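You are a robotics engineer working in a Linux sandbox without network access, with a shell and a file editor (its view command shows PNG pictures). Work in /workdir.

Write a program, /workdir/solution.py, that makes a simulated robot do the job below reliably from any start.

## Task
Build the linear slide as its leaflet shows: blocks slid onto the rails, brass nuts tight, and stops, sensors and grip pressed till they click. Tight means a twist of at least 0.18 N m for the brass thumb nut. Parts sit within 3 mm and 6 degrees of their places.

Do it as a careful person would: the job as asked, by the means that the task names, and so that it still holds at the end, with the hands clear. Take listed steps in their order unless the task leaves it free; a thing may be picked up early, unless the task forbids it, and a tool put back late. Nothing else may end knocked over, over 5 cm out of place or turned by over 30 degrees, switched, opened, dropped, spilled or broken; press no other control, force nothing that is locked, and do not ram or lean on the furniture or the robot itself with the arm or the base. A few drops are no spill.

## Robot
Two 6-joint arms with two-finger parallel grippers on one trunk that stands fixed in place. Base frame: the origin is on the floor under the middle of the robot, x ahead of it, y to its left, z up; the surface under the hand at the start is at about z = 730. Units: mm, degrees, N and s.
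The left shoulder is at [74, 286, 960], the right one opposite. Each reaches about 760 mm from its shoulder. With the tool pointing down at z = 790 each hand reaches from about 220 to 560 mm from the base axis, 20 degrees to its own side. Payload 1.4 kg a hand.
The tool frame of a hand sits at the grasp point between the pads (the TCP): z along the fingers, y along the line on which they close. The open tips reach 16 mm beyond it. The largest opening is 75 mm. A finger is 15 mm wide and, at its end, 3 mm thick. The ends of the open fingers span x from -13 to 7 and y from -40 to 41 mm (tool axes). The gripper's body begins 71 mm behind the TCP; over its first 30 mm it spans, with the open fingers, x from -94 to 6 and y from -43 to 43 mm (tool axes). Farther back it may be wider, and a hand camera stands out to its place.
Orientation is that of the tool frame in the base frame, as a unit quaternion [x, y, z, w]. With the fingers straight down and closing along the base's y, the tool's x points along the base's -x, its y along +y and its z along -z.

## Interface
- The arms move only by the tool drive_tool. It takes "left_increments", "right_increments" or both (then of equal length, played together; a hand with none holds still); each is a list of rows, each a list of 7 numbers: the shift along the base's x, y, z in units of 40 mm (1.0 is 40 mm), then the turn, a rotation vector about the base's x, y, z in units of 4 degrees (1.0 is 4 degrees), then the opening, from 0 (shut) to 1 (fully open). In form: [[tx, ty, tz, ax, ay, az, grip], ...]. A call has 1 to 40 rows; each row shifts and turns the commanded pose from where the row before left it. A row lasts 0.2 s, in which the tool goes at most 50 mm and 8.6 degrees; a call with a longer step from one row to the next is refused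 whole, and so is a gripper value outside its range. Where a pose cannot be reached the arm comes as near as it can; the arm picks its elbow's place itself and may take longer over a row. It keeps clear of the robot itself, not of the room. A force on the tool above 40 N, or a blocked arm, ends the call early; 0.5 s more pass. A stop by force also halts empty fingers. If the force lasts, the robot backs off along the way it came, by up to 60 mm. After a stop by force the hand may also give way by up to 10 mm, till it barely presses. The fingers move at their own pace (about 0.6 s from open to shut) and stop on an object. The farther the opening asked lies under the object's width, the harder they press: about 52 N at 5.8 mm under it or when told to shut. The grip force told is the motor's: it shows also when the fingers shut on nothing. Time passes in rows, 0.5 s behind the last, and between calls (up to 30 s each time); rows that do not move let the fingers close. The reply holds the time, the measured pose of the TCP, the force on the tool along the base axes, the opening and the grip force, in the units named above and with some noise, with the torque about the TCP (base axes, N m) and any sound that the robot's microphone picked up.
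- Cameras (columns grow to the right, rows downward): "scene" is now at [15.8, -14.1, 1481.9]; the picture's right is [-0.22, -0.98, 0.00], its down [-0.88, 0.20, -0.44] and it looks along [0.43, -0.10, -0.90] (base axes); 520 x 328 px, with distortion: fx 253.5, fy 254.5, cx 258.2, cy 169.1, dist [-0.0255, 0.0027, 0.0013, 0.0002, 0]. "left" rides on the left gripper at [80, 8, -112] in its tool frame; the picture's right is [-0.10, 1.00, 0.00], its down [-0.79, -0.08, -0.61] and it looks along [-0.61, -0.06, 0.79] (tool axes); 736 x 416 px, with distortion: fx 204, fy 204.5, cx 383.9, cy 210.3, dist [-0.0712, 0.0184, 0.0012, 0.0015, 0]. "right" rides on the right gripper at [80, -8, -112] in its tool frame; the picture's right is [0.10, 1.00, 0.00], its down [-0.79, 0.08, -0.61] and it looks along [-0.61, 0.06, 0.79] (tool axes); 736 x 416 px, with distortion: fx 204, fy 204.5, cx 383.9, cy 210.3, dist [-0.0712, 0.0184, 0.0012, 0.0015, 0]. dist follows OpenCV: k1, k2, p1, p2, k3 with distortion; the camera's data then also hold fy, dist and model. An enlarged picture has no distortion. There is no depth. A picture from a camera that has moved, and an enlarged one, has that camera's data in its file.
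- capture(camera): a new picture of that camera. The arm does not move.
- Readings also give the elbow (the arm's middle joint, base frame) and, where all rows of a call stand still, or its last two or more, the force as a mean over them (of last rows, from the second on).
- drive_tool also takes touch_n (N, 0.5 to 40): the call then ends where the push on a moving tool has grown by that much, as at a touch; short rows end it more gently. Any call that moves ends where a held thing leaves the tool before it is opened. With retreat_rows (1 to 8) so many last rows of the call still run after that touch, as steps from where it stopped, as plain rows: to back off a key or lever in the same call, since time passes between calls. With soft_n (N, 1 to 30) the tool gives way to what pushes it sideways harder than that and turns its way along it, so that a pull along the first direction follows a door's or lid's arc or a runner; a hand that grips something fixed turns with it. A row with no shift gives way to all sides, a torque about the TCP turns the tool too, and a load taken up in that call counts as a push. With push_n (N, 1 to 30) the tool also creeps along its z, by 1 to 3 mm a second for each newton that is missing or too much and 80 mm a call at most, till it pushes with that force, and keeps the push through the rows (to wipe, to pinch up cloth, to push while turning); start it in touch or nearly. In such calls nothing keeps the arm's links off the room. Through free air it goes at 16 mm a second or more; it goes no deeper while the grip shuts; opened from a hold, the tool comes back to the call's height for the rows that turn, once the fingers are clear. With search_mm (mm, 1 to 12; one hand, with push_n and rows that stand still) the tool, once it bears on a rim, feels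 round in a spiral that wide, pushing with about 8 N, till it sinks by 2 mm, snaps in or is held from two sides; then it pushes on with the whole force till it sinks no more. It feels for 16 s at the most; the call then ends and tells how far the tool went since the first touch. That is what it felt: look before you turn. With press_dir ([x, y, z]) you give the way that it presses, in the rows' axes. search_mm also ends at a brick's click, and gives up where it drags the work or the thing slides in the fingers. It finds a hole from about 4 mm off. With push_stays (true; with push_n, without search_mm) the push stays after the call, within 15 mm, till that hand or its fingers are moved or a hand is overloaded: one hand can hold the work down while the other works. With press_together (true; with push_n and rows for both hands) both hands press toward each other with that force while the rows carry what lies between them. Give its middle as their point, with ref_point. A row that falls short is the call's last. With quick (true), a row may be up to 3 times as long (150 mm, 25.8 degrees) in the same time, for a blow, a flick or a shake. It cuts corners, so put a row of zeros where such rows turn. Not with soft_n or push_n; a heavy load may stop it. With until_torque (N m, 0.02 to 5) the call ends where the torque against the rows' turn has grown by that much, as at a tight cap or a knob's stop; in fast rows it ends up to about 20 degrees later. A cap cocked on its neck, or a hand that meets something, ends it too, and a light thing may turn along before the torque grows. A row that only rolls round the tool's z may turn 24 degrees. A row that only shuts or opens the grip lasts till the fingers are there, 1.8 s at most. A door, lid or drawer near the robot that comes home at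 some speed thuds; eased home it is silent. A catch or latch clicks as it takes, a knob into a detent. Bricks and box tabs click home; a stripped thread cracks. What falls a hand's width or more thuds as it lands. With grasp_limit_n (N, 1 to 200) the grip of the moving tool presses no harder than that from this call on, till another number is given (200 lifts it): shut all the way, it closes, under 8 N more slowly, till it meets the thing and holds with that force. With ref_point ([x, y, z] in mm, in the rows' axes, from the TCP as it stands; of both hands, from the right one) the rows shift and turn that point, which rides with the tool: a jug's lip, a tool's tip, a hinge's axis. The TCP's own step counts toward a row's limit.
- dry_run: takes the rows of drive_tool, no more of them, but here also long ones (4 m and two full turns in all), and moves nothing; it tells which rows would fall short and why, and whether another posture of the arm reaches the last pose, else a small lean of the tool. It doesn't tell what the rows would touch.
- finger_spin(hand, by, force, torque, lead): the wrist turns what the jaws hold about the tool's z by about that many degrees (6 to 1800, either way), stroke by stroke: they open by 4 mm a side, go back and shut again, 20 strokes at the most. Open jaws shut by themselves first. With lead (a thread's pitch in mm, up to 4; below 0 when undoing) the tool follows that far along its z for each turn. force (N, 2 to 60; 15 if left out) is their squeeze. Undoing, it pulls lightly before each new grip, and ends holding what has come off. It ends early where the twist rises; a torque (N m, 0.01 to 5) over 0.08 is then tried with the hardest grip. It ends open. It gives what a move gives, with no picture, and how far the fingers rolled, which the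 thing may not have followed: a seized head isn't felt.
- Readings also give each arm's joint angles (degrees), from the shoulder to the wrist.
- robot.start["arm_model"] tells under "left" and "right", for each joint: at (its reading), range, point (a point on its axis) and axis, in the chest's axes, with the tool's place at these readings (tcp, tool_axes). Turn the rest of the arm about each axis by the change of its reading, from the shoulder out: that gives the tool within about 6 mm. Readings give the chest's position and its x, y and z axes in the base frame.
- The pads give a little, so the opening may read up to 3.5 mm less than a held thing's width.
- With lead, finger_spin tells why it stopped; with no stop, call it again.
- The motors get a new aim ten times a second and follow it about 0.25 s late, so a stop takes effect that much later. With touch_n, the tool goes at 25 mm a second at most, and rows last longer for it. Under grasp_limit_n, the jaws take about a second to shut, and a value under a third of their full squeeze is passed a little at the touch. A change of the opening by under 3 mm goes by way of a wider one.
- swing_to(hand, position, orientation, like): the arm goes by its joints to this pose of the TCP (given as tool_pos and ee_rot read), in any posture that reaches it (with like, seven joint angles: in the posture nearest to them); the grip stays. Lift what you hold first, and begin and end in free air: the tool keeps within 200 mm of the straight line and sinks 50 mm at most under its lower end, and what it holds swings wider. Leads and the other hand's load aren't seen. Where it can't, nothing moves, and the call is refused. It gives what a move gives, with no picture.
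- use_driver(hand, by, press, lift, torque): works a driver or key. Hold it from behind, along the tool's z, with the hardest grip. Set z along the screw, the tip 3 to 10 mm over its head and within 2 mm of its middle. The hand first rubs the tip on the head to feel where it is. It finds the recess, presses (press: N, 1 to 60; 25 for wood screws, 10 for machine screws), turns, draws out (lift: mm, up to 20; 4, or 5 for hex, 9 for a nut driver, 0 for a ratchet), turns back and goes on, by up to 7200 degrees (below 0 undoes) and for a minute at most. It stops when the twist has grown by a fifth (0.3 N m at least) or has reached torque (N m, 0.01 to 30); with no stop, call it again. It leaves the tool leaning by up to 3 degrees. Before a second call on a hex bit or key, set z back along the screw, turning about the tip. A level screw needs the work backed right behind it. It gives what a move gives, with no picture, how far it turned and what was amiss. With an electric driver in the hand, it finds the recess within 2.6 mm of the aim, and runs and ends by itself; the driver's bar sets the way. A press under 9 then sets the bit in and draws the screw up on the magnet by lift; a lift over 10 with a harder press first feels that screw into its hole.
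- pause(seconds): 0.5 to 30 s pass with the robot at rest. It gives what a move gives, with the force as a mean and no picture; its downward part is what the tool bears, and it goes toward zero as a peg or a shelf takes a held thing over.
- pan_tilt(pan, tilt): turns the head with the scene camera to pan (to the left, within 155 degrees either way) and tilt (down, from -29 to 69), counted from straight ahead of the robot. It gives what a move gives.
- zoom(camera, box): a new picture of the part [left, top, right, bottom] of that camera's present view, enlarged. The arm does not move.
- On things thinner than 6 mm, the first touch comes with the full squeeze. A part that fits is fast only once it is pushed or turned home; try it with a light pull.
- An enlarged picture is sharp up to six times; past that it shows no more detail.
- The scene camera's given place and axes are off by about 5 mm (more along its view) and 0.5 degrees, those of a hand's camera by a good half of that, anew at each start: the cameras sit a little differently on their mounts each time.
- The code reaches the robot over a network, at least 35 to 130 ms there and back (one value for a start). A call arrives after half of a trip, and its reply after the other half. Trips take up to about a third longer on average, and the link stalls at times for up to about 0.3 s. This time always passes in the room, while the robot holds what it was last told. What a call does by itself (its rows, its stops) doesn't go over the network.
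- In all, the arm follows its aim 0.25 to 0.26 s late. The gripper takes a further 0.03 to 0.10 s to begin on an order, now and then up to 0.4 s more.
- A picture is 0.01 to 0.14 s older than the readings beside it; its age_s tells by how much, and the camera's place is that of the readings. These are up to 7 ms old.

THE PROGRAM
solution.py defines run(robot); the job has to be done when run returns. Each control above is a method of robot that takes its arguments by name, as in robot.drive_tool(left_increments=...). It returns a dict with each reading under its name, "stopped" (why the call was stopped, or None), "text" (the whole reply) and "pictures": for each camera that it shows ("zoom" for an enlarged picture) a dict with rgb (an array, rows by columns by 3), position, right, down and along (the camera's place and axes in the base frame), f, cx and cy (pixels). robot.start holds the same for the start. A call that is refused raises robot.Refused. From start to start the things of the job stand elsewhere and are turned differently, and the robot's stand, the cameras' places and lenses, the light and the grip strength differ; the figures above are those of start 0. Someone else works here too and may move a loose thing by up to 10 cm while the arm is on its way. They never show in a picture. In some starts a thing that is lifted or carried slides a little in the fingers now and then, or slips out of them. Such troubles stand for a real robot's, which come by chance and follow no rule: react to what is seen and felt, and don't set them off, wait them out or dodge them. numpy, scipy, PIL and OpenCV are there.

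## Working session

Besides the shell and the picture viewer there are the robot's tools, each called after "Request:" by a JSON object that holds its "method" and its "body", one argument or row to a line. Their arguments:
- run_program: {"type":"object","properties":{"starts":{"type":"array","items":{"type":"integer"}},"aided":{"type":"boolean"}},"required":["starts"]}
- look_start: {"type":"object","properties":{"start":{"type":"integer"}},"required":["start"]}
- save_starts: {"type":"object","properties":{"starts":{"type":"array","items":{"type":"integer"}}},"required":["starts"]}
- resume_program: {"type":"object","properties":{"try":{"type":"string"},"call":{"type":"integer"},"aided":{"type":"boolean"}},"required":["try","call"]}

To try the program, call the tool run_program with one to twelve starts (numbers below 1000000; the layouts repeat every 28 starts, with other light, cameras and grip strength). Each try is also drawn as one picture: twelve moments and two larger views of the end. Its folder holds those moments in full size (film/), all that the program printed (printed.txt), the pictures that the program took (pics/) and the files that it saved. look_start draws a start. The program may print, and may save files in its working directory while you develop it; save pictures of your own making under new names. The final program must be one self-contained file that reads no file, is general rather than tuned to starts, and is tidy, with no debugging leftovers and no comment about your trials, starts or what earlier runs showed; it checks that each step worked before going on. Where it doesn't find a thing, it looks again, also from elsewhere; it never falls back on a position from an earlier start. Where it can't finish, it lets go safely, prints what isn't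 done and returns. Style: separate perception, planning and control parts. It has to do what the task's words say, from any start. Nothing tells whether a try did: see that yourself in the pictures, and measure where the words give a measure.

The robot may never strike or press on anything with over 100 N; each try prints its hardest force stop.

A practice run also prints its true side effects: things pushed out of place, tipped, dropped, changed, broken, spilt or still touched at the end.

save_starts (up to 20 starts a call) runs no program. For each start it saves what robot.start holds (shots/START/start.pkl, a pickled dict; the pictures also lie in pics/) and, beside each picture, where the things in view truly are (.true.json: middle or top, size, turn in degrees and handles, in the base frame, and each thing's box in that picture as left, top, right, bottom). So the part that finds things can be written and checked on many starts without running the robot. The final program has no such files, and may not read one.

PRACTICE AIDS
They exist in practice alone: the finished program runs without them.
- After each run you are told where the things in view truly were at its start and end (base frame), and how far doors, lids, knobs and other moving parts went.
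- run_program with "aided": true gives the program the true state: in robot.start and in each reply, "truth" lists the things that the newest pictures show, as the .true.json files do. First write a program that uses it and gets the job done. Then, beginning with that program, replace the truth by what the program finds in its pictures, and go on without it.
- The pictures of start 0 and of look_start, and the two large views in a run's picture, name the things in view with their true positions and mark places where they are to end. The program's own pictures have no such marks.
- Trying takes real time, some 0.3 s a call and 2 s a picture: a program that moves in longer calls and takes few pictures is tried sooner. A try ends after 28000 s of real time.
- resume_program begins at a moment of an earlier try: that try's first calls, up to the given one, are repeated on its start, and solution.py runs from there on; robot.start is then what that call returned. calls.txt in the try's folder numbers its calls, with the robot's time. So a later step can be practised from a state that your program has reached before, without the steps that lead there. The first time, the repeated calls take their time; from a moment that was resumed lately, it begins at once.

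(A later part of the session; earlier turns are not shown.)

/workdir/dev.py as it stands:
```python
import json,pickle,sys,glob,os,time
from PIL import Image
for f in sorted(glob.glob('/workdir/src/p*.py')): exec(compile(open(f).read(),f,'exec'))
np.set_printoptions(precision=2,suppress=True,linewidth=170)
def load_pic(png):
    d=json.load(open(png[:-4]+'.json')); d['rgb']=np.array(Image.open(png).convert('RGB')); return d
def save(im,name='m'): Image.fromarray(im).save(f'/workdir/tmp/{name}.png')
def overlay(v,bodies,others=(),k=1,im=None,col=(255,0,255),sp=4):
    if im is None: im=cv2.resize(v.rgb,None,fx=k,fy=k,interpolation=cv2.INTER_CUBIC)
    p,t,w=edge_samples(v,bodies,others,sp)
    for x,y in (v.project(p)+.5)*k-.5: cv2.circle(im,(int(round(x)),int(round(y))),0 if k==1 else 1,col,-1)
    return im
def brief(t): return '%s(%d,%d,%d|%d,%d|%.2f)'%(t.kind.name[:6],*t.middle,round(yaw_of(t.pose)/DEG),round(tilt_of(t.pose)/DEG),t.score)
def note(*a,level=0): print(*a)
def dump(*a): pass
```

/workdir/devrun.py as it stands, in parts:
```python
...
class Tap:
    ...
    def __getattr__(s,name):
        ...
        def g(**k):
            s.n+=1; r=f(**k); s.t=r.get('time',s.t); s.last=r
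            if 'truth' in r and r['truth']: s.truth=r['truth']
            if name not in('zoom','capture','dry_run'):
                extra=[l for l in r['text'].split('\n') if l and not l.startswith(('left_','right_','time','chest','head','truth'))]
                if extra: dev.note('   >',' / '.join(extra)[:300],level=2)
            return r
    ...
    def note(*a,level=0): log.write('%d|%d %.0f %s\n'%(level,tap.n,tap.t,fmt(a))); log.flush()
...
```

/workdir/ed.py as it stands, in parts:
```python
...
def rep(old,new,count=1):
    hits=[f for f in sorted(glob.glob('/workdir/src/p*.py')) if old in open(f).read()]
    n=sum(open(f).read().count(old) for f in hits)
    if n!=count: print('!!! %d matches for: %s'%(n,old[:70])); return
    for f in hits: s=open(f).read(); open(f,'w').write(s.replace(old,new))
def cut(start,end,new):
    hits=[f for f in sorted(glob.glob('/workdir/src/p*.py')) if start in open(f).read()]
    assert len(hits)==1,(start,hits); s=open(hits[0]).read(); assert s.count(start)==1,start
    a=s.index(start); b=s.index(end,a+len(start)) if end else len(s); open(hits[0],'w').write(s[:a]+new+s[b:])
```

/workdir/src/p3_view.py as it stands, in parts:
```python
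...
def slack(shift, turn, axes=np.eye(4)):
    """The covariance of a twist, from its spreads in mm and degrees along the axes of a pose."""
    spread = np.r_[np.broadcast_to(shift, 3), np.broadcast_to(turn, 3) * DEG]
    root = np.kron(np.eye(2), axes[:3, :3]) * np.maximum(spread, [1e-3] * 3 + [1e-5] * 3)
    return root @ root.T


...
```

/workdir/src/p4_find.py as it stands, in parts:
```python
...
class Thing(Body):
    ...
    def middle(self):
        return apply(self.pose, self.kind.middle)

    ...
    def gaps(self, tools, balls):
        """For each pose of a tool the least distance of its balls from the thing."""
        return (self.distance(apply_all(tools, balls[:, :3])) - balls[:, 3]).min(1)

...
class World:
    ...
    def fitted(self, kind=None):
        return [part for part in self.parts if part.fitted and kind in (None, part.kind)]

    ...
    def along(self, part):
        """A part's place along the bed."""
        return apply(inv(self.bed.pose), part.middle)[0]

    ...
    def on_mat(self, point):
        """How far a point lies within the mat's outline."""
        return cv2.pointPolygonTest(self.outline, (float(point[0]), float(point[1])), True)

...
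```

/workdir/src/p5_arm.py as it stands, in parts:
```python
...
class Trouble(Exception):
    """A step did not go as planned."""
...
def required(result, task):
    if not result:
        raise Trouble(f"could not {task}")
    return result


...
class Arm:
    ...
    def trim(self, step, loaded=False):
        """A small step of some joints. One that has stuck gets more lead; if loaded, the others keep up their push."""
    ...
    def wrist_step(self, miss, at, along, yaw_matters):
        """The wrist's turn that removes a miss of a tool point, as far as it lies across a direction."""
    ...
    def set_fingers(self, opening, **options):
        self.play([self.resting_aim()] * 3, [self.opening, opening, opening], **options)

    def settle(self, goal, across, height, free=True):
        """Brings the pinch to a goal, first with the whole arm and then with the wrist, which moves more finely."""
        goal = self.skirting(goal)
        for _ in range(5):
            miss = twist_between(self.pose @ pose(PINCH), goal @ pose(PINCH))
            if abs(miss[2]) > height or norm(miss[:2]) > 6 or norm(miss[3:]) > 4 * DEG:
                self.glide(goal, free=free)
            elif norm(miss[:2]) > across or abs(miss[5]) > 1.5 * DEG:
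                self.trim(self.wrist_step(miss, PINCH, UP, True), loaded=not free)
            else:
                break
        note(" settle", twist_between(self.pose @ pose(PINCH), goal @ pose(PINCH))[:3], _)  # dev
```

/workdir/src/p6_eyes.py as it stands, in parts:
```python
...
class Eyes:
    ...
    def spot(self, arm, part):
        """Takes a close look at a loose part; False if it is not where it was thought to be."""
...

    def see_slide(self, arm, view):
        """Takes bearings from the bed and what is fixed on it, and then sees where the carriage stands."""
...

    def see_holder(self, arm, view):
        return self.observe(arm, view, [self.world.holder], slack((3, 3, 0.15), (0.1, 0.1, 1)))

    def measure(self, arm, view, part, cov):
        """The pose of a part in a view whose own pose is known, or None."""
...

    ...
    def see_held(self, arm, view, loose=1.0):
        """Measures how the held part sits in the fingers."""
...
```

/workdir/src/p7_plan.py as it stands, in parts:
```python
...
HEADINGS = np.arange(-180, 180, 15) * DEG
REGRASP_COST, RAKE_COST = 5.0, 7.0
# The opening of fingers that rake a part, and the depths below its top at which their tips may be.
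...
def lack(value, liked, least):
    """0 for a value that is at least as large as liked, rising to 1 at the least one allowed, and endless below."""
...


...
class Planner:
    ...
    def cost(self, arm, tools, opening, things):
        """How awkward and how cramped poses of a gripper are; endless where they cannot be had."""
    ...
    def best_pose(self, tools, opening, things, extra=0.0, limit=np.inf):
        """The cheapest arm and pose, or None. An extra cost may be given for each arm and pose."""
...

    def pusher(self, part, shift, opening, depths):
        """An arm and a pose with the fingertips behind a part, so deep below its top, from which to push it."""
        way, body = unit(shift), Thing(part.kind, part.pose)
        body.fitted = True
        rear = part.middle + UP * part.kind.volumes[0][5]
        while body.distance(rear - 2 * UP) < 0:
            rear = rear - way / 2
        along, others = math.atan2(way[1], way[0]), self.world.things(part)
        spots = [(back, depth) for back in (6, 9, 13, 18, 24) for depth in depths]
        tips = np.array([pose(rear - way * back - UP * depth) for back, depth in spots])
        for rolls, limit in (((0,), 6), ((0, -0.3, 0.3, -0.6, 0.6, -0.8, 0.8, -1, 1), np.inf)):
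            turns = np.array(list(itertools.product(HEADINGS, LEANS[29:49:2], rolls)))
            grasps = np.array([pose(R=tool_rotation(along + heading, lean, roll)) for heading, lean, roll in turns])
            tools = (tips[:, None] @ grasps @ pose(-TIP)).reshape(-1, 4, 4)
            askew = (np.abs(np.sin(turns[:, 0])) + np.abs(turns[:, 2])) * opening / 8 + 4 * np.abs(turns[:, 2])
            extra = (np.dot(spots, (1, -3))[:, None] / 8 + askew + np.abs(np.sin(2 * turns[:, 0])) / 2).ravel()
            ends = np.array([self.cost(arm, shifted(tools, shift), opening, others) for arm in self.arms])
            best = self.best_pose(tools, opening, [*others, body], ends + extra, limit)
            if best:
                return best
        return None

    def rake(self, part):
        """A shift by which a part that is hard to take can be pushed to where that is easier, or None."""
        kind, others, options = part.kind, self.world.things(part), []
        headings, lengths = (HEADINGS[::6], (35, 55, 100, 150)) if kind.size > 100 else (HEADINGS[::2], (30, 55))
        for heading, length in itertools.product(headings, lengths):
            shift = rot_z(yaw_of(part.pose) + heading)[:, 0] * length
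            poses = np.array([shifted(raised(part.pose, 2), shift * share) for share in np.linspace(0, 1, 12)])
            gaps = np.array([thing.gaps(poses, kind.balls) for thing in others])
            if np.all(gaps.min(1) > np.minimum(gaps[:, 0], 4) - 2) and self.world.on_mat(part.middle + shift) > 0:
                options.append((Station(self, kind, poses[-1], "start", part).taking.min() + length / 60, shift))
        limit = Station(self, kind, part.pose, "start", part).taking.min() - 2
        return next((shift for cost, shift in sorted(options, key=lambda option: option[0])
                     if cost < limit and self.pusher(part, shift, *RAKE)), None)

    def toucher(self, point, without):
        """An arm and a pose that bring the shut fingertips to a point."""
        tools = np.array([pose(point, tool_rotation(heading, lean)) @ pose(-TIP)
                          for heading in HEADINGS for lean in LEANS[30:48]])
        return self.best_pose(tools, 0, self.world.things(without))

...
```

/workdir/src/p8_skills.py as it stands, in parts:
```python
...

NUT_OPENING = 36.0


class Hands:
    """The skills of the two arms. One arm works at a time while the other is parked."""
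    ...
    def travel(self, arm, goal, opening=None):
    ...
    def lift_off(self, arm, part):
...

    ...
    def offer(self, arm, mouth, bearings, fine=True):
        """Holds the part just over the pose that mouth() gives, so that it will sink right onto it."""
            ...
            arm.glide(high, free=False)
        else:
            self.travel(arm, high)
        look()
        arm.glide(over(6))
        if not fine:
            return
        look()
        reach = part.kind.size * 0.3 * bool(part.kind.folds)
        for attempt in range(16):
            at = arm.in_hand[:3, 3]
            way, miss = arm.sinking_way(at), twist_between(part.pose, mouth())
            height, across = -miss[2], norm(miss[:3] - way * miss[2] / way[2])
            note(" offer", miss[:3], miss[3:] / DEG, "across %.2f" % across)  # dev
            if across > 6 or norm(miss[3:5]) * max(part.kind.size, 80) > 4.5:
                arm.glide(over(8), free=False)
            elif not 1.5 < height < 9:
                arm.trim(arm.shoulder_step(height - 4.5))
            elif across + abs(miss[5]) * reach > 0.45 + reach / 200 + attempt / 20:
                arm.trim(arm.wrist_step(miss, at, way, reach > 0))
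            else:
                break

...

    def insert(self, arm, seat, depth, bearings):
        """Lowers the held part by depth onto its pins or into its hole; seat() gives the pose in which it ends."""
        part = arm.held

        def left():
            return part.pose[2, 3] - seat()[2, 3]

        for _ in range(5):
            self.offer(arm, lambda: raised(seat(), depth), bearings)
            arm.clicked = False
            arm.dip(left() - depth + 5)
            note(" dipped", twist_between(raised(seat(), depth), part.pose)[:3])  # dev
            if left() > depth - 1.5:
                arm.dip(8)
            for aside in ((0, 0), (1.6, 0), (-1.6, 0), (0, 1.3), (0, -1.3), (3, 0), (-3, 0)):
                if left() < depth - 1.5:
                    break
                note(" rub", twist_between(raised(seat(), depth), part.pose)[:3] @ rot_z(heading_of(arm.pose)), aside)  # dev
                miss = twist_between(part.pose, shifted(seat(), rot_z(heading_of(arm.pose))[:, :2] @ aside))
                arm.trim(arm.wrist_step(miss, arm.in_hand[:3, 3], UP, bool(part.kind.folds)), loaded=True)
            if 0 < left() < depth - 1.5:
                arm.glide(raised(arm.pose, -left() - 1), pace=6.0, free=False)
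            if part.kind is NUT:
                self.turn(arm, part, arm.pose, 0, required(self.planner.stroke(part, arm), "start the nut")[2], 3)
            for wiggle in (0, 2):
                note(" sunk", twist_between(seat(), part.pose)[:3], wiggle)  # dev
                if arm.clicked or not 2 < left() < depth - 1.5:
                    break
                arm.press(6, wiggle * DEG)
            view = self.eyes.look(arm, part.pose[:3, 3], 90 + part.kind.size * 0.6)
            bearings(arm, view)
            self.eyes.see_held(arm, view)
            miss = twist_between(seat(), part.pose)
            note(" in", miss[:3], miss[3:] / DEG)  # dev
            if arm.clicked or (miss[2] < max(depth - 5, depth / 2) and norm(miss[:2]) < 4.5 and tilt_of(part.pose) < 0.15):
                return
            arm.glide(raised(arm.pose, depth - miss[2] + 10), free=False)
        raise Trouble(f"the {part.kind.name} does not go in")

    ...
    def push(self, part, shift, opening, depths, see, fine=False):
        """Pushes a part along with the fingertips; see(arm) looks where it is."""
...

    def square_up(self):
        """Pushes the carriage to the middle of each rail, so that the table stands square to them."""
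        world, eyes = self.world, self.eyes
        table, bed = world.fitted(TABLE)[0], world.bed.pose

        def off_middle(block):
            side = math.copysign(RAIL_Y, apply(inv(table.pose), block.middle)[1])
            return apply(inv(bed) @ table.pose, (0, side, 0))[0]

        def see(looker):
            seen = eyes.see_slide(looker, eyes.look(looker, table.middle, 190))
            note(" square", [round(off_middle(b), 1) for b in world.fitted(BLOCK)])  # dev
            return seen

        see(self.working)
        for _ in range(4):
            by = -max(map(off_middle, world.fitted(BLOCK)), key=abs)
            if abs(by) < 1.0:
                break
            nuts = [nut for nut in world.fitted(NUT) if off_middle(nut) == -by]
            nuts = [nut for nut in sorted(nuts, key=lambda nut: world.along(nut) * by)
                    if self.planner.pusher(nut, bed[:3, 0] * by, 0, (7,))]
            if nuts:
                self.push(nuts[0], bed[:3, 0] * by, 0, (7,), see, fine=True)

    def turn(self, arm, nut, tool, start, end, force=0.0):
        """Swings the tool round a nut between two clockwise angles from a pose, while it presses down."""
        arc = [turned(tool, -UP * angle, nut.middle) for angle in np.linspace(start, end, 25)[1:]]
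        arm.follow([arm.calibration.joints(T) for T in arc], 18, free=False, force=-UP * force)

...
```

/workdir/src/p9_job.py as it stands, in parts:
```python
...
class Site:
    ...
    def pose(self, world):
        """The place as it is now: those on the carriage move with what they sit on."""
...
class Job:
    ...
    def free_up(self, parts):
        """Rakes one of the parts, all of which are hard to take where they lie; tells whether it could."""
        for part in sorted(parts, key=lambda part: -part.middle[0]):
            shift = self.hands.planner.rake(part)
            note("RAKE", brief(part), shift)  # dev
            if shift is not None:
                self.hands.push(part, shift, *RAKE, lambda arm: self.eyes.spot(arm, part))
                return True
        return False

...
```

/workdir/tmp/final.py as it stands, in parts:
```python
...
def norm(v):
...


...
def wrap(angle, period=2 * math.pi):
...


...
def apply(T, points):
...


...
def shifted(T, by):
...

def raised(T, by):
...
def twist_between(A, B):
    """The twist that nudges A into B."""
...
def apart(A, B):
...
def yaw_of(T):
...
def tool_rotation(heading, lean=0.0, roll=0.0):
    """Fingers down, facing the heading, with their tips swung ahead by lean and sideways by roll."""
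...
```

```bash
cd /workdir && for s in 4 5 6 10; do echo == $s; ./L 024_start$s 0 9999 'SITE (nut|grip|table|blue|yellow)|square|strokes' | awk '{k=$3; if(k=="square"){ if(p!="square") print; else last=$0 } else { if(last!="") print "   ..."last; last=""; print }; p=k }' | cut -c1-70 | tr '\n' ';' | sed 's/ strokes / st /g'; echo; done
```

```text
== 4
504 662 SITE table [0. 0. 38.];511 675 SITE table [0. 0. 38.];526 690 SITE table [0. 0. 38.];558 729 SITE nut [-28.2 36. 51.6];587 774 st left 5.00 75.00 195.00;655 980 SITE nut [28.2 36. 51.6];682 1024 st left 10.00 75.00 195.00;752 1233 SITE nut [-28.2 -36. 51.6];780 1276 st left 10.00 75.00 195.00;846 1471 SITE nut [28.2 -36. 51.6];877 1518 st left 10.00 60.00 180.00;957 1735 square [np.float64(-1.0), np.float64(-1.7), np.float64(-1.0),;   ...1064 1824 square [np.float64(-0.4), np.float64(-0.9), np.float64;1064 1824 st left 5.00 75.00 195.00;1073 1838 st left 10.00 75.00 195.00;1084 1853 st left 10.00 75.00 195.00;1106 1886 st left 10.00 60.00 180.00;1119 1908 SITE grip [0. 0. 61.5];1124 1916 SITE grip [0. 0. 61.5];1151 1948 square [np.float64(-0.7), np.float64(-0.9), np.float64(-0.7);1151 1948 SITE blue sensor [-50. 73. 14.];1178 1984 SITE yellow sensor [50. 73. 14.];
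== 5
461 624 SITE table [0. 0. 38.];491 666 SITE nut [-28.2 36. 51.6];524 715 st left 5.00 60.00 195.00;598 933 st left 30.00 60.00 180.00;602 940 SITE nut [28.2 36. 51.6];631 984 st right 20.00 120.00 165.00;695 1169 SITE nut [-28.2 -36. 51.6];718 1200 SITE nut [-28.2 -36. 51.6];752 1255 st left 10.00 60.00 195.00;809 1426 SITE nut [28.2 -36. 51.6];830 1455 SITE nut [28.2 -36. 51.6];854 1496 st left 10.00 45.00 180.00;916 1675 square [np.float64(-3.2), np.float64(-2.4), np.float64(-2.4),;   ...1018 1756 square [np.float64(-0.9), np.float64(-0.8), np.float64;1018 1756 st left 30.00 60.00 180.00;1029 1772 st right 15.00 120.00 165.00;1066 1834 st left 10.00 60.00 195.00;1107 1905 st left 10.00 45.00 180.00;1142 1962 SITE grip [0. 0. 61.5];1172 2002 square [np.float64(-1.2), np.float64(-1.5), np.float64(-1.5);   ...1274 2085 square [np.float64(-1.0), np.float64(-0.9), np.float64;1274 2085 SITE blue sensor [-50. 73. 14.];1302 2119 SITE yellow sensor [50. 73. 14.];
== 6
620 754 SITE table [0. 0. 38.];652 795 SITE nut [-28.2 36. 51.6];681 835 st left 40.00 30.00 105.00;784 1083 SITE nut [28.2 36. 51.6];816 1124 st left 50.00 30.00 105.00;915 1368 SITE nut [-28.2 -36. 51.6];945 1411 st left 10.00 75.00 195.00;1024 1637 SITE nut [28.2 -36. 51.6];1029 1643 SITE nut [28.2 -36. 51.6];1061 1683 st left 25.00 30.00 120.00;1154 1908 square [np.float64(6.1), np.float64(4.9), np.float64(4.9), n;   ...1229 1968 square [np.float64(-0.1), np.float64(-0.8), np.float64;1229 1968 st left 40.00 30.00 105.00;1242 1985 st left 45.00 30.00 105.00;1261 2012 st left 10.00 75.00 195.00;1270 2027 st left 25.00 30.00 120.00;1287 2049 SITE grip [0. 0. 61.5];1316 2081 square [np.float64(0.5), np.float64(-2.8), np.float64(-2.8),;   ...1457 2185 square [np.float64(0.9), np.float64(-1.1), np.float64(;1457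 2185 SITE blue sensor [-50. 73. 14.];1484 2218 SITE yellow sensor [50. 73. 14.];
== 10
919 1104 SITE table [0. 0. 38.];945 1138 SITE nut [-28.2 36. 51.6];952 1150 SITE nut [-28.2 36. 51.6];983 1191 st left 10.00 60.00 180.00;1068 1435 SITE nut [28.2 36. 51.6];1100 1482 st left 10.00 60.00 195.00;1177 1684 SITE nut [-28.2 -36. 51.6];1202 1725 st left 10.00 60.00 195.00;1275 1930 SITE nut [28.2 -36. 51.6];1298 1963 SITE nut [28.2 -36. 51.6];1329 1998 SITE nut [28.2 -36. 51.6];1364 2049 st right 5.00 135.00 195.00;1443 2266 square [np.float64(-1.8), np.float64(-1.8), np.float64(-3.0);   ...1583 2378 square [np.float64(-0.2), np.float64(-0.2), np.float64;1583 2378 st left 10.00 60.00 180.00;1591 2389 st left 10.00 60.00 195.00;1618 2428 st left 10.00 60.00 195.00;1630 2449 st right 10.00 135.00 195.00;1641 2469 SITE grip [0. 0. 61.5];1672 2510 square [np.float64(-0.7), np.float64(-0.7), np.float64(-1.9);   ...1812 2615 square [np.float64(-0.1), np.float64(-0.1), np.float64;1812 2615 SITE blue sensor [-50. 73. 14.];1842 2652 SITE yellow sensor [50. 73. 14.];1862 2711 SITE yellow sensor [50. 73. 14.];1882 2768 SITE yellow sensor [50. 73. 14.];1902 2825 SITE yellow sensor [50. 73. 14.];1922 2881 SITE yellow sensor [50. 73. 14.];1942 2937 SITE yellow sensor [50. 73. 14.];1964 2993 SITE yellow sensor [50. 73. 14.];1984 3048 SITE yellow sensor [50. 73. 14.];2004 3102 SITE yellow sensor [50. 73. 14.];2024 3157 SITE yellow sensor [50. 73. 14.];2044 3212 SITE yellow sensor [50. 73. 14.];2062 3263 SITE yellow sensor [50. 73. 14.];2082 3316 SITE yellow sensor [50. 73. 14.];2099 3366 SITE yellow sensor [50. 73. 14.];2116 3414 SITE yellow sensor [50. 73. 14.];2134 3463 SITE yellow sensor [50. 73. 14.];2151 3513 SITE yellow sensor [50. 73. 14.];2171 3565 SITE yellow sensor [50. 73. 14.];2191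 3617 SITE yellow sensor [50. 73. 14.];2209 3668 SITE yellow sensor [50. 73. 14.];2225 3718 SITE yellow sensor [50. 73. 14.];2237 3753 SITE yellow sensor [50. 73. 14.];2248 3785 SITE yellow sensor [50. 73. 14.];2259 3817 SITE yellow sensor [50. 73. 14.];2270 3848 SITE yellow sensor [50. 73. 14.];2281 3880 SITE yellow sensor [50. 73. 14.];2292 3912 SITE yellow sensor [50. 73. 14.];
```

```bash
cd /workdir && ls runs/024_start6; cat runs/024_start6/*.txt 2>/dev/null | grep -iE 'truly|true' | cut -c1-2500 | head; grep -n "def run_along" -A12 src/p4_find.py; grep -n "def with_rider" -A8 src/p4_find.py;  grep -n "def carriage" -A4 src/p4_find.py; cat ed.py
```

```text
calls.txt
film
film.png
log.txt
pics
printed.txt
solution.py
v
1|13 20 follow l run [-69.6    6.21  20.14 -11.65  -3.1   39.13] miss [ 0.16 -0.57 -0.28  0.29  0.31 -0.18] lead [-0.45  1.35  1.05 -0.95 -0.75  0.85] q [-12.9   17.51  18.37 -20.64  -3.68  12.72] 42 True None
1|14 20 RESYNC True [ 0.11 -0.05  0.01  0.05  0.08  0.  ]
0|18 24 RESYNC True [ 0.03 -0.27 -0.18 -0.18 -0.06 -0.01]
1|19 28 follow r run [ 69.56   6.34  21.15 -11.93   3.44 -39.22] miss [-0.05 -0.42 -0.43  0.01  0.04 -0.24] lead [ 0.45  1.35  1.05 -0.95  0.75 -0.85] q [ 12.81  17.35  18.48 -20.42   3.3  -12.18] 42 True None
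1|20 28 RESYNC True [-0.08 -0.03 -0.02 -0.   -0.09 -0.02]
1|24 33 RESYNC True [-0.07 -0.   -0.14 -0.04 -0.02 -0.01]
1|25 37 follow l run [-67.74  23.19  26.6  -64.22 -43.08 -41.33] miss [-0.16  0.02 -0.39 -0.53 -0.3   0.56] lead [-0.43  1.28  1.01 -0.91 -0.71 -0.86] q [-11.37  32.38  26.32 -74.88 -42.4  -65.59] 42 True None
1|26 38 RESYNC True [ 0.08 -0.1  -0.03  0.07  0.   -0.1 ]
1|28 40 follow l run [-0.66  4.04  0.17 -6.07 -0.25  1.22] miss [-0.01 -0.09 -0.17 -0.7  -0.06 -0.09] lead [-0.45  1.28  0.97 -0.98 -0.75  0.85] q [-12.04  36.6   26.39 -80.21 -42.4  -64.29] 12.00 True None
1|32 44 follow l run [-0.15  2.13  0.3  -2.93 -0.18  0.24] miss [ 0.09 -0.08 -0.25  0.21 -0.01 -0.4 ] lead [-0.45  1.26  0.92 -1.15 -0.76  0.83] q [-12.29  38.88  26.69 -83.7  -42.44 -63.69] 12.00 True None
79:    def run_along(self, block, x, y=None):
80-        """Notes where on its rail a block stands."""
81-        y = apply(inv(self.bed.pose), block.middle)[1] if y is None else y
82-        spot = apply(self.bed.pose, (x, math.copysign(np.clip(abs(y), RAIL_Y - 0.6, RAIL_Y + 0.6), y), 0))
83-        for part in self.with_rider(block):
84-            part.pose = shifted(part.pose, (spot - part.middle) * (1, 1, 0))
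85-
86-    def missing(self, kind):
87-        return kind.count - sum(thing.kind is kind for thing in self.things())
88-
89-    def on_mat(self, point):
90-        """How far a point lies within the mat's outline."""
91-        return cv2.pointPolygonTest(self.outline, (float(point[0]), float(point[1])), True)
74:    def with_rider(self, part):
75-        """A block with its nut, or the table with its grip."""
76-        riders = self.fitted(NUT if part.kind is BLOCK else GRIP)
77-        return [part] + [rider for rider in riders if norm((rider.middle - part.middle)[:2]) < 10]
78-
79-    def run_along(self, block, x, y=None):
80-        """Notes where on its rail a block stands."""
81-        y = apply(inv(self.bed.pose), block.middle)[1] if y is None else y
82-        spot = apply(self.bed.pose, (x, math.copysign(np.clip(abs(y), RAIL_Y - 0.6, RAIL_Y + 0.6), y), 0))
67:    def carriage(self):
68-        return [part for part in self.fitted() if part.kind in (BLOCK, TABLE, NUT, GRIP)]
69-
70-    def along(self, part):
71-        """A part's place along the bed."""
import glob
def rep(old,new,count=1):
    hits=[f for f in sorted(glob.glob('/workdir/src/p*.py')) if old in open(f).read()]
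    n=sum(open(f).read().count(old) for f in hits)
    if n!=count: print('!!! %d matches for: %s'%(n,old[:70])); return
    for f in hits: s=open(f).read(); open(f,'w').write(s.replace(old,new))
def cut(start,end,new):
    hits=[f for f in sorted(glob.glob('/workdir/src/p*.py')) if start in open(f).read()]
    assert len(hits)==1,(start,hits); s=open(hits[0]).read(); assert s.count(start)==1,start
    a=s.index(start); b=s.index(end,a+len(start)) if end else len(s); open(hits[0],'w').write(s[:a]+new+s[b:])
```

```bash
cd /workdir && sed -n '/^class Thing/,/^def mat_outline/p' src/p4_find.py | head -150
```

```text
class Thing(Body):
    """A thing in the room. A part is fitted once it sits in its place in the slide."""

    def __init__(self, kind, at, score=1.0):
        super().__init__(kind.shape, at)
        self.kind, self.score, self.fitted = kind, score, False

    @property
    def middle(self):
        return apply(self.pose, self.kind.middle)

    @property
    def top(self):
        return apply(self.pose, self.shape.corners)[:, 2].max()

    def covers(self, point):
        """Whether a point lies over or under the thing."""
        return self.distance(np.r_[point[:2], self.middle[2]]) < 0

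    def gaps(self, tools, balls):
        """For each pose of a tool the least distance of its balls from the thing."""
        return (self.distance(apply_all(tools, balls[:, :3])) - balls[:, 3]).min(1)

    def distance(self, points):
        """Signed distance of points from the thing."""
        local = apply(inv(self.pose), points)
        nearest = np.inf
        for volume in self.kind.volumes:
            beyond = np.abs(local - volume[:3]) - volume[3:6]
            x, y, z = beyond[..., 0], beyond[..., 1], beyond[..., 2]
            flat = np.hypot(np.maximum(x, 0), np.maximum(y, 0)) + np.minimum(np.maximum(x, y), 0) - volume[6]
            nearest = np.minimum(nearest, np.hypot(np.maximum(flat, 0), np.maximum(z, 0))
                                 + np.minimum(np.maximum(flat, z), 0))
        return nearest


TRUNK = Thing(ROBOT, np.eye(4))


class World:
    """What is known of the room."""

    def __init__(self):
        self.bed = self.holder = self.leaflet = self.outline = None
        self.parts = []

    def things(self, without=None):
        return [t for t in (self.bed, self.holder, self.leaflet, *self.parts) if t is not None and t is not without]

    def loose(self, kind=None):
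        return [part for part in self.parts if not part.fitted and kind in (None, part.kind)]

    def fitted(self, kind=None):
        return [part for part in self.parts if part.fitted and kind in (None, part.kind)]

    def carriage(self):
        return [part for part in self.fitted() if part.kind in (BLOCK, TABLE, NUT, GRIP)]

    def along(self, part):
        """A part's place along the bed."""
        return apply(inv(self.bed.pose), part.middle)[0]

    def with_rider(self, part):
        """A block with its nut, or the table with its grip."""
        riders = self.fitted(NUT if part.kind is BLOCK else GRIP)
        return [part] + [rider for rider in riders if norm((rider.middle - part.middle)[:2]) < 10]

    def run_along(self, block, x, y=None):
        """Notes where on its rail a block stands."""
        y = apply(inv(self.bed.pose), block.middle)[1] if y is None else y
        spot = apply(self.bed.pose, (x, math.copysign(np.clip(abs(y), RAIL_Y - 0.6, RAIL_Y + 0.6), y), 0))
        for part in self.with_rider(block):
            part.pose = shifted(part.pose, (spot - part.middle) * (1, 1, 0))

    def missing(self, kind):
        return kind.count - sum(thing.kind is kind for thing in self.things())

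    def on_mat(self, point):
        """How far a point lies within the mat's outline."""
        return cv2.pointPolygonTest(self.outline, (float(point[0]), float(point[1])), True)

    def ground(self, point):
        """The height of the firm, flat surface at a place."""
        level = MAT_Z
        for thing in (self.bed, self.holder, *self.fitted(TABLE)):
            if thing is not None and thing.covers(point):
                level = max(level, thing.middle[2] + thing.kind.volumes[0][5])
        return level


def locate_part(view, part, others, about, cov):
    """As locate. A long part fits fairly well anywhere along itself, so other places along it are tried too."""
    best = locate(view, [part], others, about, cov)
    for x in (36, -36, 12, -12, 24, -24, 48, -48, 60, -60) if part.kind in (RAIL, BAR) else ():
        if 0.4 < best.support < 0.92:
            shift = pose(part.pose[:3, 0] * x)
            fit = locate(view, [part.moved(shift)], others, about, cov)
            fit.motion = fit.motion @ shift
            best = fit if fit.good(best.support + 0.04) else best
    return best


def settled(part, world):
    """The resting pose into which a part that was let go will have tipped."""
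    up, rests = part.pose[2, :3], []
    for rest in part.kind.rests:
        spins = [math.atan2(up[1], up[0]) - math.atan2(rest[2, 1], rest[2, 0])] if not part.kind.folds else (0, math.pi)
        rests += [rot_z(spin) @ rest[2, :3] for spin in spins]
    below = part.pose[:3, :3] @ max(rests, key=lambda rest: rest @ up)
    at = turned(part.pose, unit(np.cross(below, UP)) * math.acos(min(below[2], 1)), part.middle)
    return raised(at, world.ground(part.middle) - apply(at, part.shape.corners)[:, 2].min())


def stitch(wide, tiles, box_, zoom):
    """One large view of a box of a wide view, from enlarged tiles of it."""
    size = (int((box_[2] - box_[0]) * zoom), int((box_[3] - box_[1]) * zoom))
    focal, centre = wide.focal[0] * zoom, (wide.centre - box_[:2]) * zoom
    grid = np.stack(np.meshgrid(np.arange(size[0]), np.arange(size[1])), -1).astype(np.float32)
    rays = np.dstack([(grid - centre) / focal, np.ones(size[::-1])]) * 1000
    coarse = cv2.remap(wide.rgb, wide.pixels(rays).astype(np.float32), None, cv2.INTER_LINEAR).astype(np.float32)
    total, weight = coarse * 1e-3, np.full(size[::-1], 1e-3, np.float32)
    to_rays = np.linalg.inv([[focal, 0, centre[0]], [0, focal, centre[1]], [0, 0, 1]])
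    for tile in tiles:
        lens = np.array([[tile.focal[0], 0, tile.centre[0]], [0, tile.focal[1], tile.centre[1]], [0, 0, 1]])
        warp = lens @ tile.told[:3, :3].T @ wide.told[:3, :3] @ to_rays
        ramps = [np.minimum(np.arange(n), np.arange(n)[::-1]).clip(1, 20) - 1.0 for n in (tile.height, tile.width)]
        image, share = (cv2.warpPerspective(a.astype(np.float32), warp, size, flags=mode | cv2.WARP_INVERSE_MAP)
                        for a, mode in ((tile.rgb, cv2.INTER_CUBIC), (np.outer(*ramps), cv2.INTER_LINEAR)))
        if np.any(share > 0):
            total += image * share[..., None] * np.median(coarse[share > 0] / (image[share > 0] + 0.5))
            weight += share
    right, down, along, position = wide.told[:3].T
    return View({"rgb": np.clip(total / weight[..., None], 0, 255), "f": focal, "cx": centre[0], "cy": centre[1],
                 "right": right, "down": down, "along": along, "position": position})


def colour_masks(view):
    """Classes of colour, judged against the green mat so that light and colour cast do not matter."""
    image = cv2.GaussianBlur(view.rgb.astype(np.float32), (0, 0), 0.8) + 2
    r, g, b = np.moveaxis(image, 2, 0)
    greenish = (g > 1.08 * r) & (g > 1.04 * b) & (g < 1.4 * r) & (g > 55)
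    if greenish.mean() > 0.02:
        r, g, b = np.moveaxis(image * (MAT_RGB / np.median(image[greenish], 0)).astype(np.float32), 2, 0)
    level = (r + g + b) / MAT_RGB.sum()
    return {"red": (r > 1.55 * g) & (r > 1.55 * b) & (g < 1.45 * b),
            "yellow": (g > 1.45 * b) & (r > 0.95 * g) & (r < 1.55 * g) & (g - b > 1.2 * (r - g)),
            "wood": (r > 1.17 * g) & (r < 1.6 * g) & (g > 1.2 * b) & (g - b < 1.6 * (r - g)),
            "blue": (b > 1.6 * r) & (b > 1.3 * g),
            "green": (g > 1.45 * r) & (g > 1.35 * b),
            "light": (r > 1.25 * MAT_RGB[0]) & (g < 1.11 * r) & (r < 1.12 * b),
```

```bash
cd /workdir && cp -r src old/src_024 && cat > tmp/e.py <<'E'
from ed import *
rep("REGRASP_COST, RAKE_COST = 5.0, 7.0","REGRASP_COST, RAKE_COST = 5.0, 9.5")
rep("""            if np.all(gaps.min(1) > np.minimum(gaps[:, 0], 4) - 2) and self.world.on_mat(part.middle + shift) > 0:
""","""            roomy = self.world.on_mat(part.middle + shift) > 0 and shift[0] > min(230 - part.middle[0], -3)
            if roomy and np.all(gaps.min(1) > np.minimum(gaps[:, 0], 4) - 2):
""")
rep("""            ends = np.array([self.cost(arm, shifted(tools, shift), opening, others) for arm in self.arms])
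            best = self.best_pose(tools, opening, [*others, body], ends + extra, limit)
""","""            ends = np.array([self.cost(arm, shifted(tools, shift), opening, others) for arm in self.arms])
            steep = 3 * lack(-tools[:, 2, 2], 0.7, 0.52)
            best = self.best_pose(tools, opening, [*others, body], ends + extra + steep, limit)
""")
rep("""                self.hands.push(part, shift, *RAKE, lambda arm: self.eyes.spot(arm, part))
                return True
""","""                before = part.pose
                self.hands.push(part, shift, *RAKE, lambda arm: self.eyes.spot(arm, part))
                return required(apart(part.pose, before) > 6, f"rake the {part.kind.name} free")
""")
rep("""        note(" settle", twist_between(self.pose @ pose(PINCH), goal @ pose(PINCH))[:3], _)  # dev
""","""        note(" settle", twist_between(self.pose @ pose(PINCH), goal @ pose(PINCH))[:3], _)  # dev
        required(apart(self.pose, goal) < 9, f"bring the {self.hand} hand to its place")
""")
rep("""    def toucher(self, point, without):
        \"\"\"An arm and a pose that bring the shut fingertips to a point.\"\"\"
        tools = np.array([pose(point, tool_rotation(heading, lean)) @ pose(-TIP)
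                          for heading in HEADINGS for lean in LEANS[30:48]])
""","""    def toucher(self, point, without=None, headings=HEADINGS):
        \"\"\"An arm and a pose that bring the shut fingertips to a point.\"\"\"
        tools = np.array([pose(point, tool_rotation(heading, lean)) @ pose(-TIP)
                          for heading in headings for lean in LEANS[30:48]])
""")
# offer: look again after many trims
rep("""        reach = part.kind.size * 0.3 * bool(part.kind.folds)
        for attempt in range(16):
""","""        reach, looked = part.kind.size * 0.3 * bool(part.kind.folds), 0
        for attempt in range(18):
""")
rep("""            elif across + abs(miss[5]) * reach > 0.45 + reach / 200 + attempt / 20:
                arm.trim(arm.wrist_step(miss, at, way, reach > 0))
""","""            elif across + abs(miss[5]) * reach > 0.45 + reach / 200 + attempt / 25:
                arm.trim(arm.wrist_step(miss, at, way, reach > 0))
            elif attempt > looked + 2:
                looked = attempt + 1
                look()
""")
cut("    def insert(self, arm","            for aside in ((0, 0)",'''    def insert(self, arm, seat, depth, bearings):
        """Lowers the held part by depth onto its pins or into its hole; seat() gives the pose in which it ends."""
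        part, allowance = arm.held, np.zeros(3)

        def left():
            return part.pose[2, 3] - seat()[2, 3]

        def look():
            view = self.eyes.look(arm, part.pose[:3, 3], 90 + part.kind.size * 0.6)
            bearings(arm, view)
            self.eyes.see_held(arm, view)
            return twist_between(seat(), part.pose)

        for _ in range(5):
            self.offer(arm, lambda: shifted(seat(), depth * UP + allowance), bearings)
            arm.clicked = False
            arm.dip(left() - depth + 5)
            if left() > depth - 1.5:
                arm.dip(8)
            if left() > depth - 1.5:
                # The part stands on the rim, which tells its distance along the line of sight.
                landing, sight = look()[:3], (part.pose - arm.pose @ arm.mount)[:3, 3]
                landing -= sight * np.clip(landing[2] - depth, 0, 0.7) / sight[2]
                allowance[:2] = np.clip(allowance[:2] - 0.6 * np.clip(landing[:2], -2, 2), -1.5, 1.5)
                note(" landed", landing, allowance)  # dev
''')
rep("""            for aside in ((0, 0), (1.6, 0), (-1.6, 0), (0, 1.3), (0, -1.3), (3, 0), (-3, 0)):
""","""            for aside in ((0, 0), (0, 0), (-1.6, 0), (0, 1.3), (0, -1.3), (1.6, 0)):
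""")
rep("""            view = self.eyes.look(arm, part.pose[:3, 3], 90 + part.kind.size * 0.6)
            bearings(arm, view)
            self.eyes.see_held(arm, view)
            miss = twist_between(seat(), part.pose)
            note(" in",""","""            miss = look()
            note(" in",""")
cut("    def square_up(self):","    def turn(self, arm, nut",'''    def spread(self, stop, gap):
        """Opens the fingers in the gap between a stop and the carriage, step by step, till that is in the middle."""
        world, eyes = self.world, self.eyes
        outward = math.copysign(1, world.along(stop))
        point = apply(stop.pose, (0, 0, 29)) - world.bed.pose[:3, 0] * outward * (11 + gap / 2)
        headings = yaw_of(world.bed.pose) + np.array(SIGNS) * math.pi / 2
        arm, tool = required(self.planner.toucher(point, None, headings), "reach in beside a stop")
        self.travel(arm, raised(tool, 32), 0)
        for height, across, level in ((15, 1.5, 3), (0, 1.8, 2)):
            offs = eyes.nuts_off(arm) * outward
            arm.settle(raised(tool, height), across, level)
        opening = gap - FINGERTIPS
        for _ in range(6):
            excess = (offs.max() + offs.min()) / 2
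            if excess < 0.4 or opening > END_GAP - 3:
                break
            opening = max(opening + excess, 3.2)
            arm.set_fingers(opening)
            note(" spread", opening, arm.width, arm.robot.last[arm.hand + "_grip_force"])  # dev
            arm.set_fingers(0)
            offs = eyes.nuts_off(arm) * outward
        self.lift_off(arm, stop)

    def square_up(self):
        """Brings the carriage to the middle of the rails, by the side that is farthest from it."""
        world, eyes, nuts = self.world, self.eyes, self.world.fitted(NUT)
        for _ in range(5):
            offs = eyes.nuts_off(self.working)
            off, nut = max(zip(offs, nuts), key=lambda pair: abs(pair[0]))
            if abs(off) < 1.6 or abs(offs.max() + offs.min()) < 1.2:
                return
            way = world.bed.pose[:3, 0] * math.copysign(1, off)
            if abs(off) < END_GAP - FINGERTIPS - 2:
                stop = min(world.fitted(STOP), key=lambda stop: norm(nut.middle + way * STOP_X - stop.middle))
                self.spread(stop, END_GAP - abs(off))
            else:
                self.push(max(nuts, key=lambda nut: nut.middle @ way), -way * abs(off), 0, (7,),
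                          lambda arm: eyes.see_slide(arm, eyes.look(arm)))
        raise Trouble("could not bring the carriage to the middle")

''')
rep("NUT_OPENING = 36.0\n","""NUT_OPENING = 36.0
# The gap between a stop and the carriage when that is in the middle, and how much of it the shut fingertips take up.
END_GAP, FINGERTIPS = 17.9, 8.0
""")
rep('''    def see_holder(self, arm, view):''','''    def nuts_off(self, arm):
        """How far along the bed each nut, and so each block, stands from its place."""
        world = self.world
        table, nuts = world.fitted(TABLE)[0], world.fitted(NUT)
        view = self.look(arm, table.middle, 190)
        self.see_slide(arm, view)
        for nut in nuts:
            seen = self.measure(arm, view, nut, slack((0.8, 0.4, 0.2), (0.1, 0.1, 0), world.bed.pose))
            nut.pose = nut.pose if seen is None else shifted(nut.pose, (seen - nut.pose)[:3, 3] * (1, 1, 0))
        places = np.array([world.along(nut) for nut in nuts])
        note(" square", places - np.copysign(BLOCK_X, places - places.mean()), world.along(table), wrap(yaw_of(inv(world.bed.pose) @ table.pose), math.pi) / DEG)  # dev
        return places - np.copysign(BLOCK_X, places - places.mean())

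    def see_holder(self, arm, view):''')
E
PYTHONPATH=. python tmp/e.py; ls runs/024_start6/v/state* runs/024_start10/v/state* | tr '\n' ' '; cat c4.py | head -50
```

```text
runs/024_start10/v/state0025.pkl runs/024_start10/v/state0052.pkl runs/024_start10/v/state0077.pkl runs/024_start10/v/state0104.pkl runs/024_start10/v/state0164.pkl runs/024_start10/v/state0233.pkl runs/024_start10/v/state0288.pkl runs/024_start10/v/state0299.pkl runs/024_start10/v/state0352.pkl runs/024_start10/v/state0376.pkl runs/024_start10/v/state0503.pkl runs/024_start10/v/state0617.pkl runs/024_start10/v/state0735.pkl runs/024_start10/v/state0804.pkl runs/024_start10/v/state0865.pkl runs/024_start10/v/state0894.pkl runs/024_start10/v/state0919.pkl runs/024_start10/v/state0945.pkl runs/024_start10/v/state0952.pkl runs/024_start10/v/state1068.pkl runs/024_start10/v/state1177.pkl runs/024_start10/v/state1275.pkl runs/024_start10/v/state1298.pkl runs/024_start10/v/state1329.pkl runs/024_start10/v/state1442.pkl runs/024_start10/v/state1641.pkl runs/024_start10/v/state1671.pkl runs/024_start10/v/state1812.pkl runs/024_start10/v/state1842.pkl runs/024_start10/v/state1862.pkl runs/024_start10/v/state1882.pkl runs/024_start10/v/state1902.pkl runs/024_start10/v/state1922.pkl runs/024_start10/v/state1942.pkl runs/024_start10/v/state1964.pkl runs/024_start10/v/state1984.pkl runs/024_start10/v/state2004.pkl runs/024_start10/v/state2024.pkl runs/024_start10/v/state2044.pkl runs/024_start10/v/state2062.pkl runs/024_start10/v/state2082.pkl runs/024_start10/v/state2099.pkl runs/024_start10/v/state2116.pkl runs/024_start10/v/state2134.pkl runs/024_start10/v/state2151.pkl runs/024_start10/v/state2171.pkl runs/024_start10/v/state2191.pkl runs/024_start10/v/state2209.pkl runs/024_start10/v/state2225.pkl runs/024_start10/v/state2237.pkl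 runs/024_start10/v/state2248.pkl runs/024_start10/v/state2259.pkl runs/024_start10/v/state2270.pkl runs/024_start10/v/state2281.pkl runs/024_start10/v/state2292.pkl runs/024_start6/v/state0022.pkl runs/024_start6/v/state0062.pkl runs/024_start6/v/state0091.pkl runs/024_start6/v/state0116.pkl runs/024_start6/v/state0149.pkl runs/024_start6/v/state0235.pkl runs/024_start6/v/state0281.pkl runs/024_start6/v/state0353.pkl runs/024_start6/v/state0376.pkl runs/024_start6/v/state0428.pkl runs/024_start6/v/state0486.pkl runs/024_start6/v/state0515.pkl runs/024_start6/v/state0545.pkl runs/024_start6/v/state0572.pkl runs/024_start6/v/state0620.pkl runs/024_start6/v/state0652.pkl runs/024_start6/v/state0784.pkl runs/024_start6/v/state0915.pkl runs/024_start6/v/state1024.pkl runs/024_start6/v/state1029.pkl runs/024_start6/v/state1153.pkl runs/024_start6/v/state1287.pkl runs/024_start6/v/state1315.pkl runs/024_start6/v/state1457.pkl runs/024_start6/v/state1484.pkl runs/024_start6/v/state1520.pkl runs/024_start6/v/state1545.pkl from dev import *
import dev
dev.note=lambda *a,level=0:None
W=pickle.load(open('tmp/worlds.pkl','rb'));KN={k.name:k for k in(BED,HOLDER,*PART_KINDS)}
class F: start=pickle.load(open('runs/011_start0/log.pkl','rb'))[0]
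def mk(i):
    j=Job(F());w=j.world;w.outline=W[i][0]
    for n,T,l in W[i][1]:
        if n=='leaflet': w.leaflet=Thing(Kind("leaflet",1,None,1,Shape().bulk(rectangle(l,10,0,y=2),rectangle(l,10,290,y=95)),[box(l,200,0,90,y=100),box(l,180,90,290,y=110)]),T)
        elif n=='bed': w.bed=Thing(BED,T)
        elif n=='holder': w.holder=Thing(HOLDER,T)
        else: w.parts.append(Thing(KN[n],T))
    return j
def sim(j):
    w=j.world;P=j.hands.planner;out=[];tm=0
    for st in j.steps:
        for s in sorted(st.sites,key=lambda s:-apply(w.bed.pose,s.place)@(1,.01,0)):
            txt=s.kind.name[:3]+':'
            for k in range(5):
                goal=s.pose(w)
                if s.kind is BLOCK: goal=w.bed.pose@pose((math.copysign(ENTRY_X,s.place[0]),s.place[1],BED_TOP))
                t=time.time();leg=P.next_leg(w.loose(s.kind),goal);tm=max(tm,time.time()-t)
                if leg is None or leg.taking>RAKE_COST:
                    for p in sorted(w.loose(s.kind),key=lambda p:-p.middle[0]):
                        t=time.time();r=P.rake(p);tm=max(tm,time.time()-t)
                        if r is not None: break
                    txt+='RAKE'+brief(p)+str(r)
                    if r is not None:
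                        a,T=P.pusher(p,r,*RAKE);txt+='<%s z%s y%s g%.0f>'%(a.hand[0],T[:3,2],T[:3,1],a.trunk_gaps(T[None],9)[0]);p.pose=shifted(p.pose,r); continue
                    if leg is None: txt+='FAIL';break
                p=leg.part;p.pose=leg.end if leg.role!='ground' else settled(Thing(p.kind,leg.end),w)
                txt+='%s%s%.0f/%.0f'%(leg.arm.hand[0],'' if leg.role=='site' else leg.role[0].upper(),leg.cost,-math.asin((leg.end@leg.grasp)[2,0])/DEG)
                if leg.role=='site': break
            if s.kind is BLOCK:
                p.pose=goal;t=time.time();r=P.pusher(p,s.pose(w)[:3,3]*(1,1,0)-goal[:3,3]*(1,1,0),0,(5.5,));tm=max(tm,time.time()-t);txt+='[%s]'%(r and '%s%.0f/%.0f'%(r[0].hand[0],heading_of(r[1])/DEG,-math.asin(r[1][2,0])/DEG))
            p.pose=s.pose(w);p.fitted=True
            if s.kind is NUT: p.pose=raised(p.pose,-5.6);r=P.stroke(p);txt+='[%s]'%(r and '%s%.0f/%.0f'%(r[0].hand[0],r[2]/DEG,-math.asin(r[1][2,0])/DEG))
            if s.kind is STOP and len(w.fitted(STOP))==4: txt+=str([(lambda r:r and '%s%.0f/%.0f'%(r[0].hand[0],heading_of(r[1])/DEG,-math.asin(r[1][2,0])/DEG))(P.pusher(n,w.bed.pose[:3,0]*-np.sign(w.along(n))*2,0,(5.5,))) for n in w.fitted(BLOCK)])
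            if s.kind is GRIP: txt+=str([int(bool(P.pusher(n,w.bed.pose[:3,0]*a,0,(7,)))) for n in w.fitted(NUT) for a in SIGNS]).replace(', ','')
            out.append(txt)
    return ' '.join(out),round(tm,1)
if __name__=='__main__':
    for i in map(int,sys.argv[1:]): print(i,*sim(mk(i)))
```

```bash
cd /workdir && export OMP_NUM_THREADS=1 && sed -i 's|if s.kind is GRIP: txt+=.*|if s.kind is GRIP: txt+=str([(lambda r:r and "%s%.0f"%(r[0].hand[0],-math.asin(r[1][2,0])/DEG))(P.toucher(apply(n.pose,(0,0,29))-w.bed.pose[:3,0]*np.sign(w.along(n))*20,None,yaw_of(w.bed.pose)+np.array(SIGNS)*math.pi/2)) for n in w.fitted(STOP)])|' c4.py && (python c4.py 0 1 6 & python c4.py 7 10 11; wait) | cut -c1-900
```

```text
7 rai:r1/15 rai:r1/10 blo:r3/35[l-2/25] blo:r1/10[r-2/5] blo:r4/15[l-2/15] blo:r9/55[r-2/5] sto:r1/20 sto:r0/10 sto:r0/10 sto:r0/10['r-2/25', 'r-2/5', 'r-2/5', 'r-2/5'] tab:l1/30 nut:r2/20[r120/20] nut:r1/10[r195/10] nut:r3/35[r195/5] nut:RAKEnut(666,-294,737|0,0|1.00)[-47.63 -27.5    0.  ]<r z[ 0.63  0.38 -0.68] y[-0.25  0.92  0.3 ] g362>r2/25[r195/5] gri:lG14/50r5/65['r15', 'r15', 'r20', 'l15'] yel:l1/10 blu:l2/25 sca:lG8/10r3/20 3.0
10 rai:r1/15 rai:r6/5 blo:r3/40[l-1/5] blo:r1/10[r-1/5] blo:l4/15[l-1/5] blo:r2/-0[r-1/5] sto:r1/25 sto:r0/10 sto:r0/15 sto:r1/20['r-1/5', 'r-1/5', 'l-1/5', 'l-1/5'] tab:l0/10 nut:r2/25[l195/5] nut:r1/10[l195/10] nut:r0/10[l195/10] nut:rG10/-25l1/10[r180/10] gri:l0/10['r15', 'l15', 'r15', 'l15'] blu:l3/-0 yel:lG18/-30l1/20 sca:l2/-0 4.8
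11 rai:l2/20 rai:l1/10 blo:l4/40[r-74/-5] blo:rG6/15l1/10[l91/5] blo:r7/45[l1/25] blo:rG15/55l1/10[l1/5] sto:l1/25 sto:l2/35 sto:r1/25 sto:r4/50['l1/25', 'l1/5', 'l1/15', 'l1/5'] tab:l4/45 nut:l2/25[l135/30] nut:l2/20[l150/25] nut:l1/10[l195/10] nut:l3/40[l195/10] gri:lG14/50r5/65['l15', 'l25', 'l15', 'l15'] yel:l4/30 blu:l1/20 sca:l4/-5 3.0
0 rai:r1/15 rai:RAKErail(202,23,736|88,0|1.00)[34.97 -1.49  0.  ]<l z[-0.42  0.02 -0.91] y[0.04 1.   0.  ] g18>r1/15 blo:r2/30[l-0/5] blo:r1/10[r-0/5] blo:r1/15[l-0/5] blo:r4/-25[r-0/5] sto:l0/10 sto:r0/10 sto:r4/-20 sto:RAKEstop(210,-242,741|26,90|1.00)[54.84 -4.14  0.  ]<r z[-0.29  0.11 -0.95] y[-0.95  0.07  0.3 ] g15>rG11/0r5/55['r-0/5', 'l-0/5', 'l-0/5', 'r-0/5'] tab:l0/10 nut:r1/10[l195/10] nut:r7/5[r195/5] nut:rG9/-20l1/10[r180/10] nut:rG11/-20r1/10[r195/10] gri:l0/10['l15', 'r15', 'l15', 'r15'] blu:l1/15 yel:lG16/-30r1/15 sca:l3/10 4.7
1 rai:r5/15 rai:RAKErail(182,204,736|87,0|1.00)[54.93 -2.83  0.  ]<l z[-0.72 -0.05 -0.69] y[ 0.7  -0.04 -0.72] g12>r1/15 blo:r3/40[l-0/5] blo:r1/10[r-0/5] blo:r2/25[l-0/5] blo:r4/-25[r-0/5] sto:r1/25 sto:r0/10 sto:r0/15 sto:r5/-25['l-0/5', 'r-0/5', 'l-0/5', 'r-0/5'] tab:l0/10 nut:l1/10[l195/5] nut:r1/10[l195/10] nut:r1/10[l195/10] nut:rG9/-25l1/10[r180/10] gri:lG14/45r5/65['l15', 'r15', 'l15', 'r15'] blu:l1/15 yel:l4/15 sca:l3/-0 3.8
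6 rai:l7/50 rai:l1/15 blo:l4/20[l0/25] blo:r5/30[r-45/4] blo:rG6/15l1/10[l0/5] blo:r2/20[r15/25] sto:l3/40 sto:r2/35 sto:r4/45 sto:r4/50['l0/25', 'l0/35', 'l0/25', 'l0/15'] tab:l1/30 nut:l4/35[l105/40] nut:l5/35[l105/45] nut:l1/15[l165/15] nut:l2/25[l120/25] gri:l3/40['l25', 'l15', 'l35', 'l25'] blu:l3/30 yel:l8/40 sca:l3/10 3.5
```

```bash
cd /workdir && sed -i 's/lack(-tools\[:, 2, 2\], 0.7, 0.52)/lack(-tools[:, 2, 2], 0.72, 0.6)/' src/p7_plan.py && python - <<'E'
s=open('devrun.py').read()
s=s.replace("            s.n+=1; r=f(**k);","            if s.n>2900: raise RuntimeError('too many calls')\n            s.n+=1; r=f(**k);")
open('devrun.py','w').write(s)
E
echo /workdir/runs/024_start6/v/state1153.pkl > tmp/resume.txt
```

```text
(no output)
```

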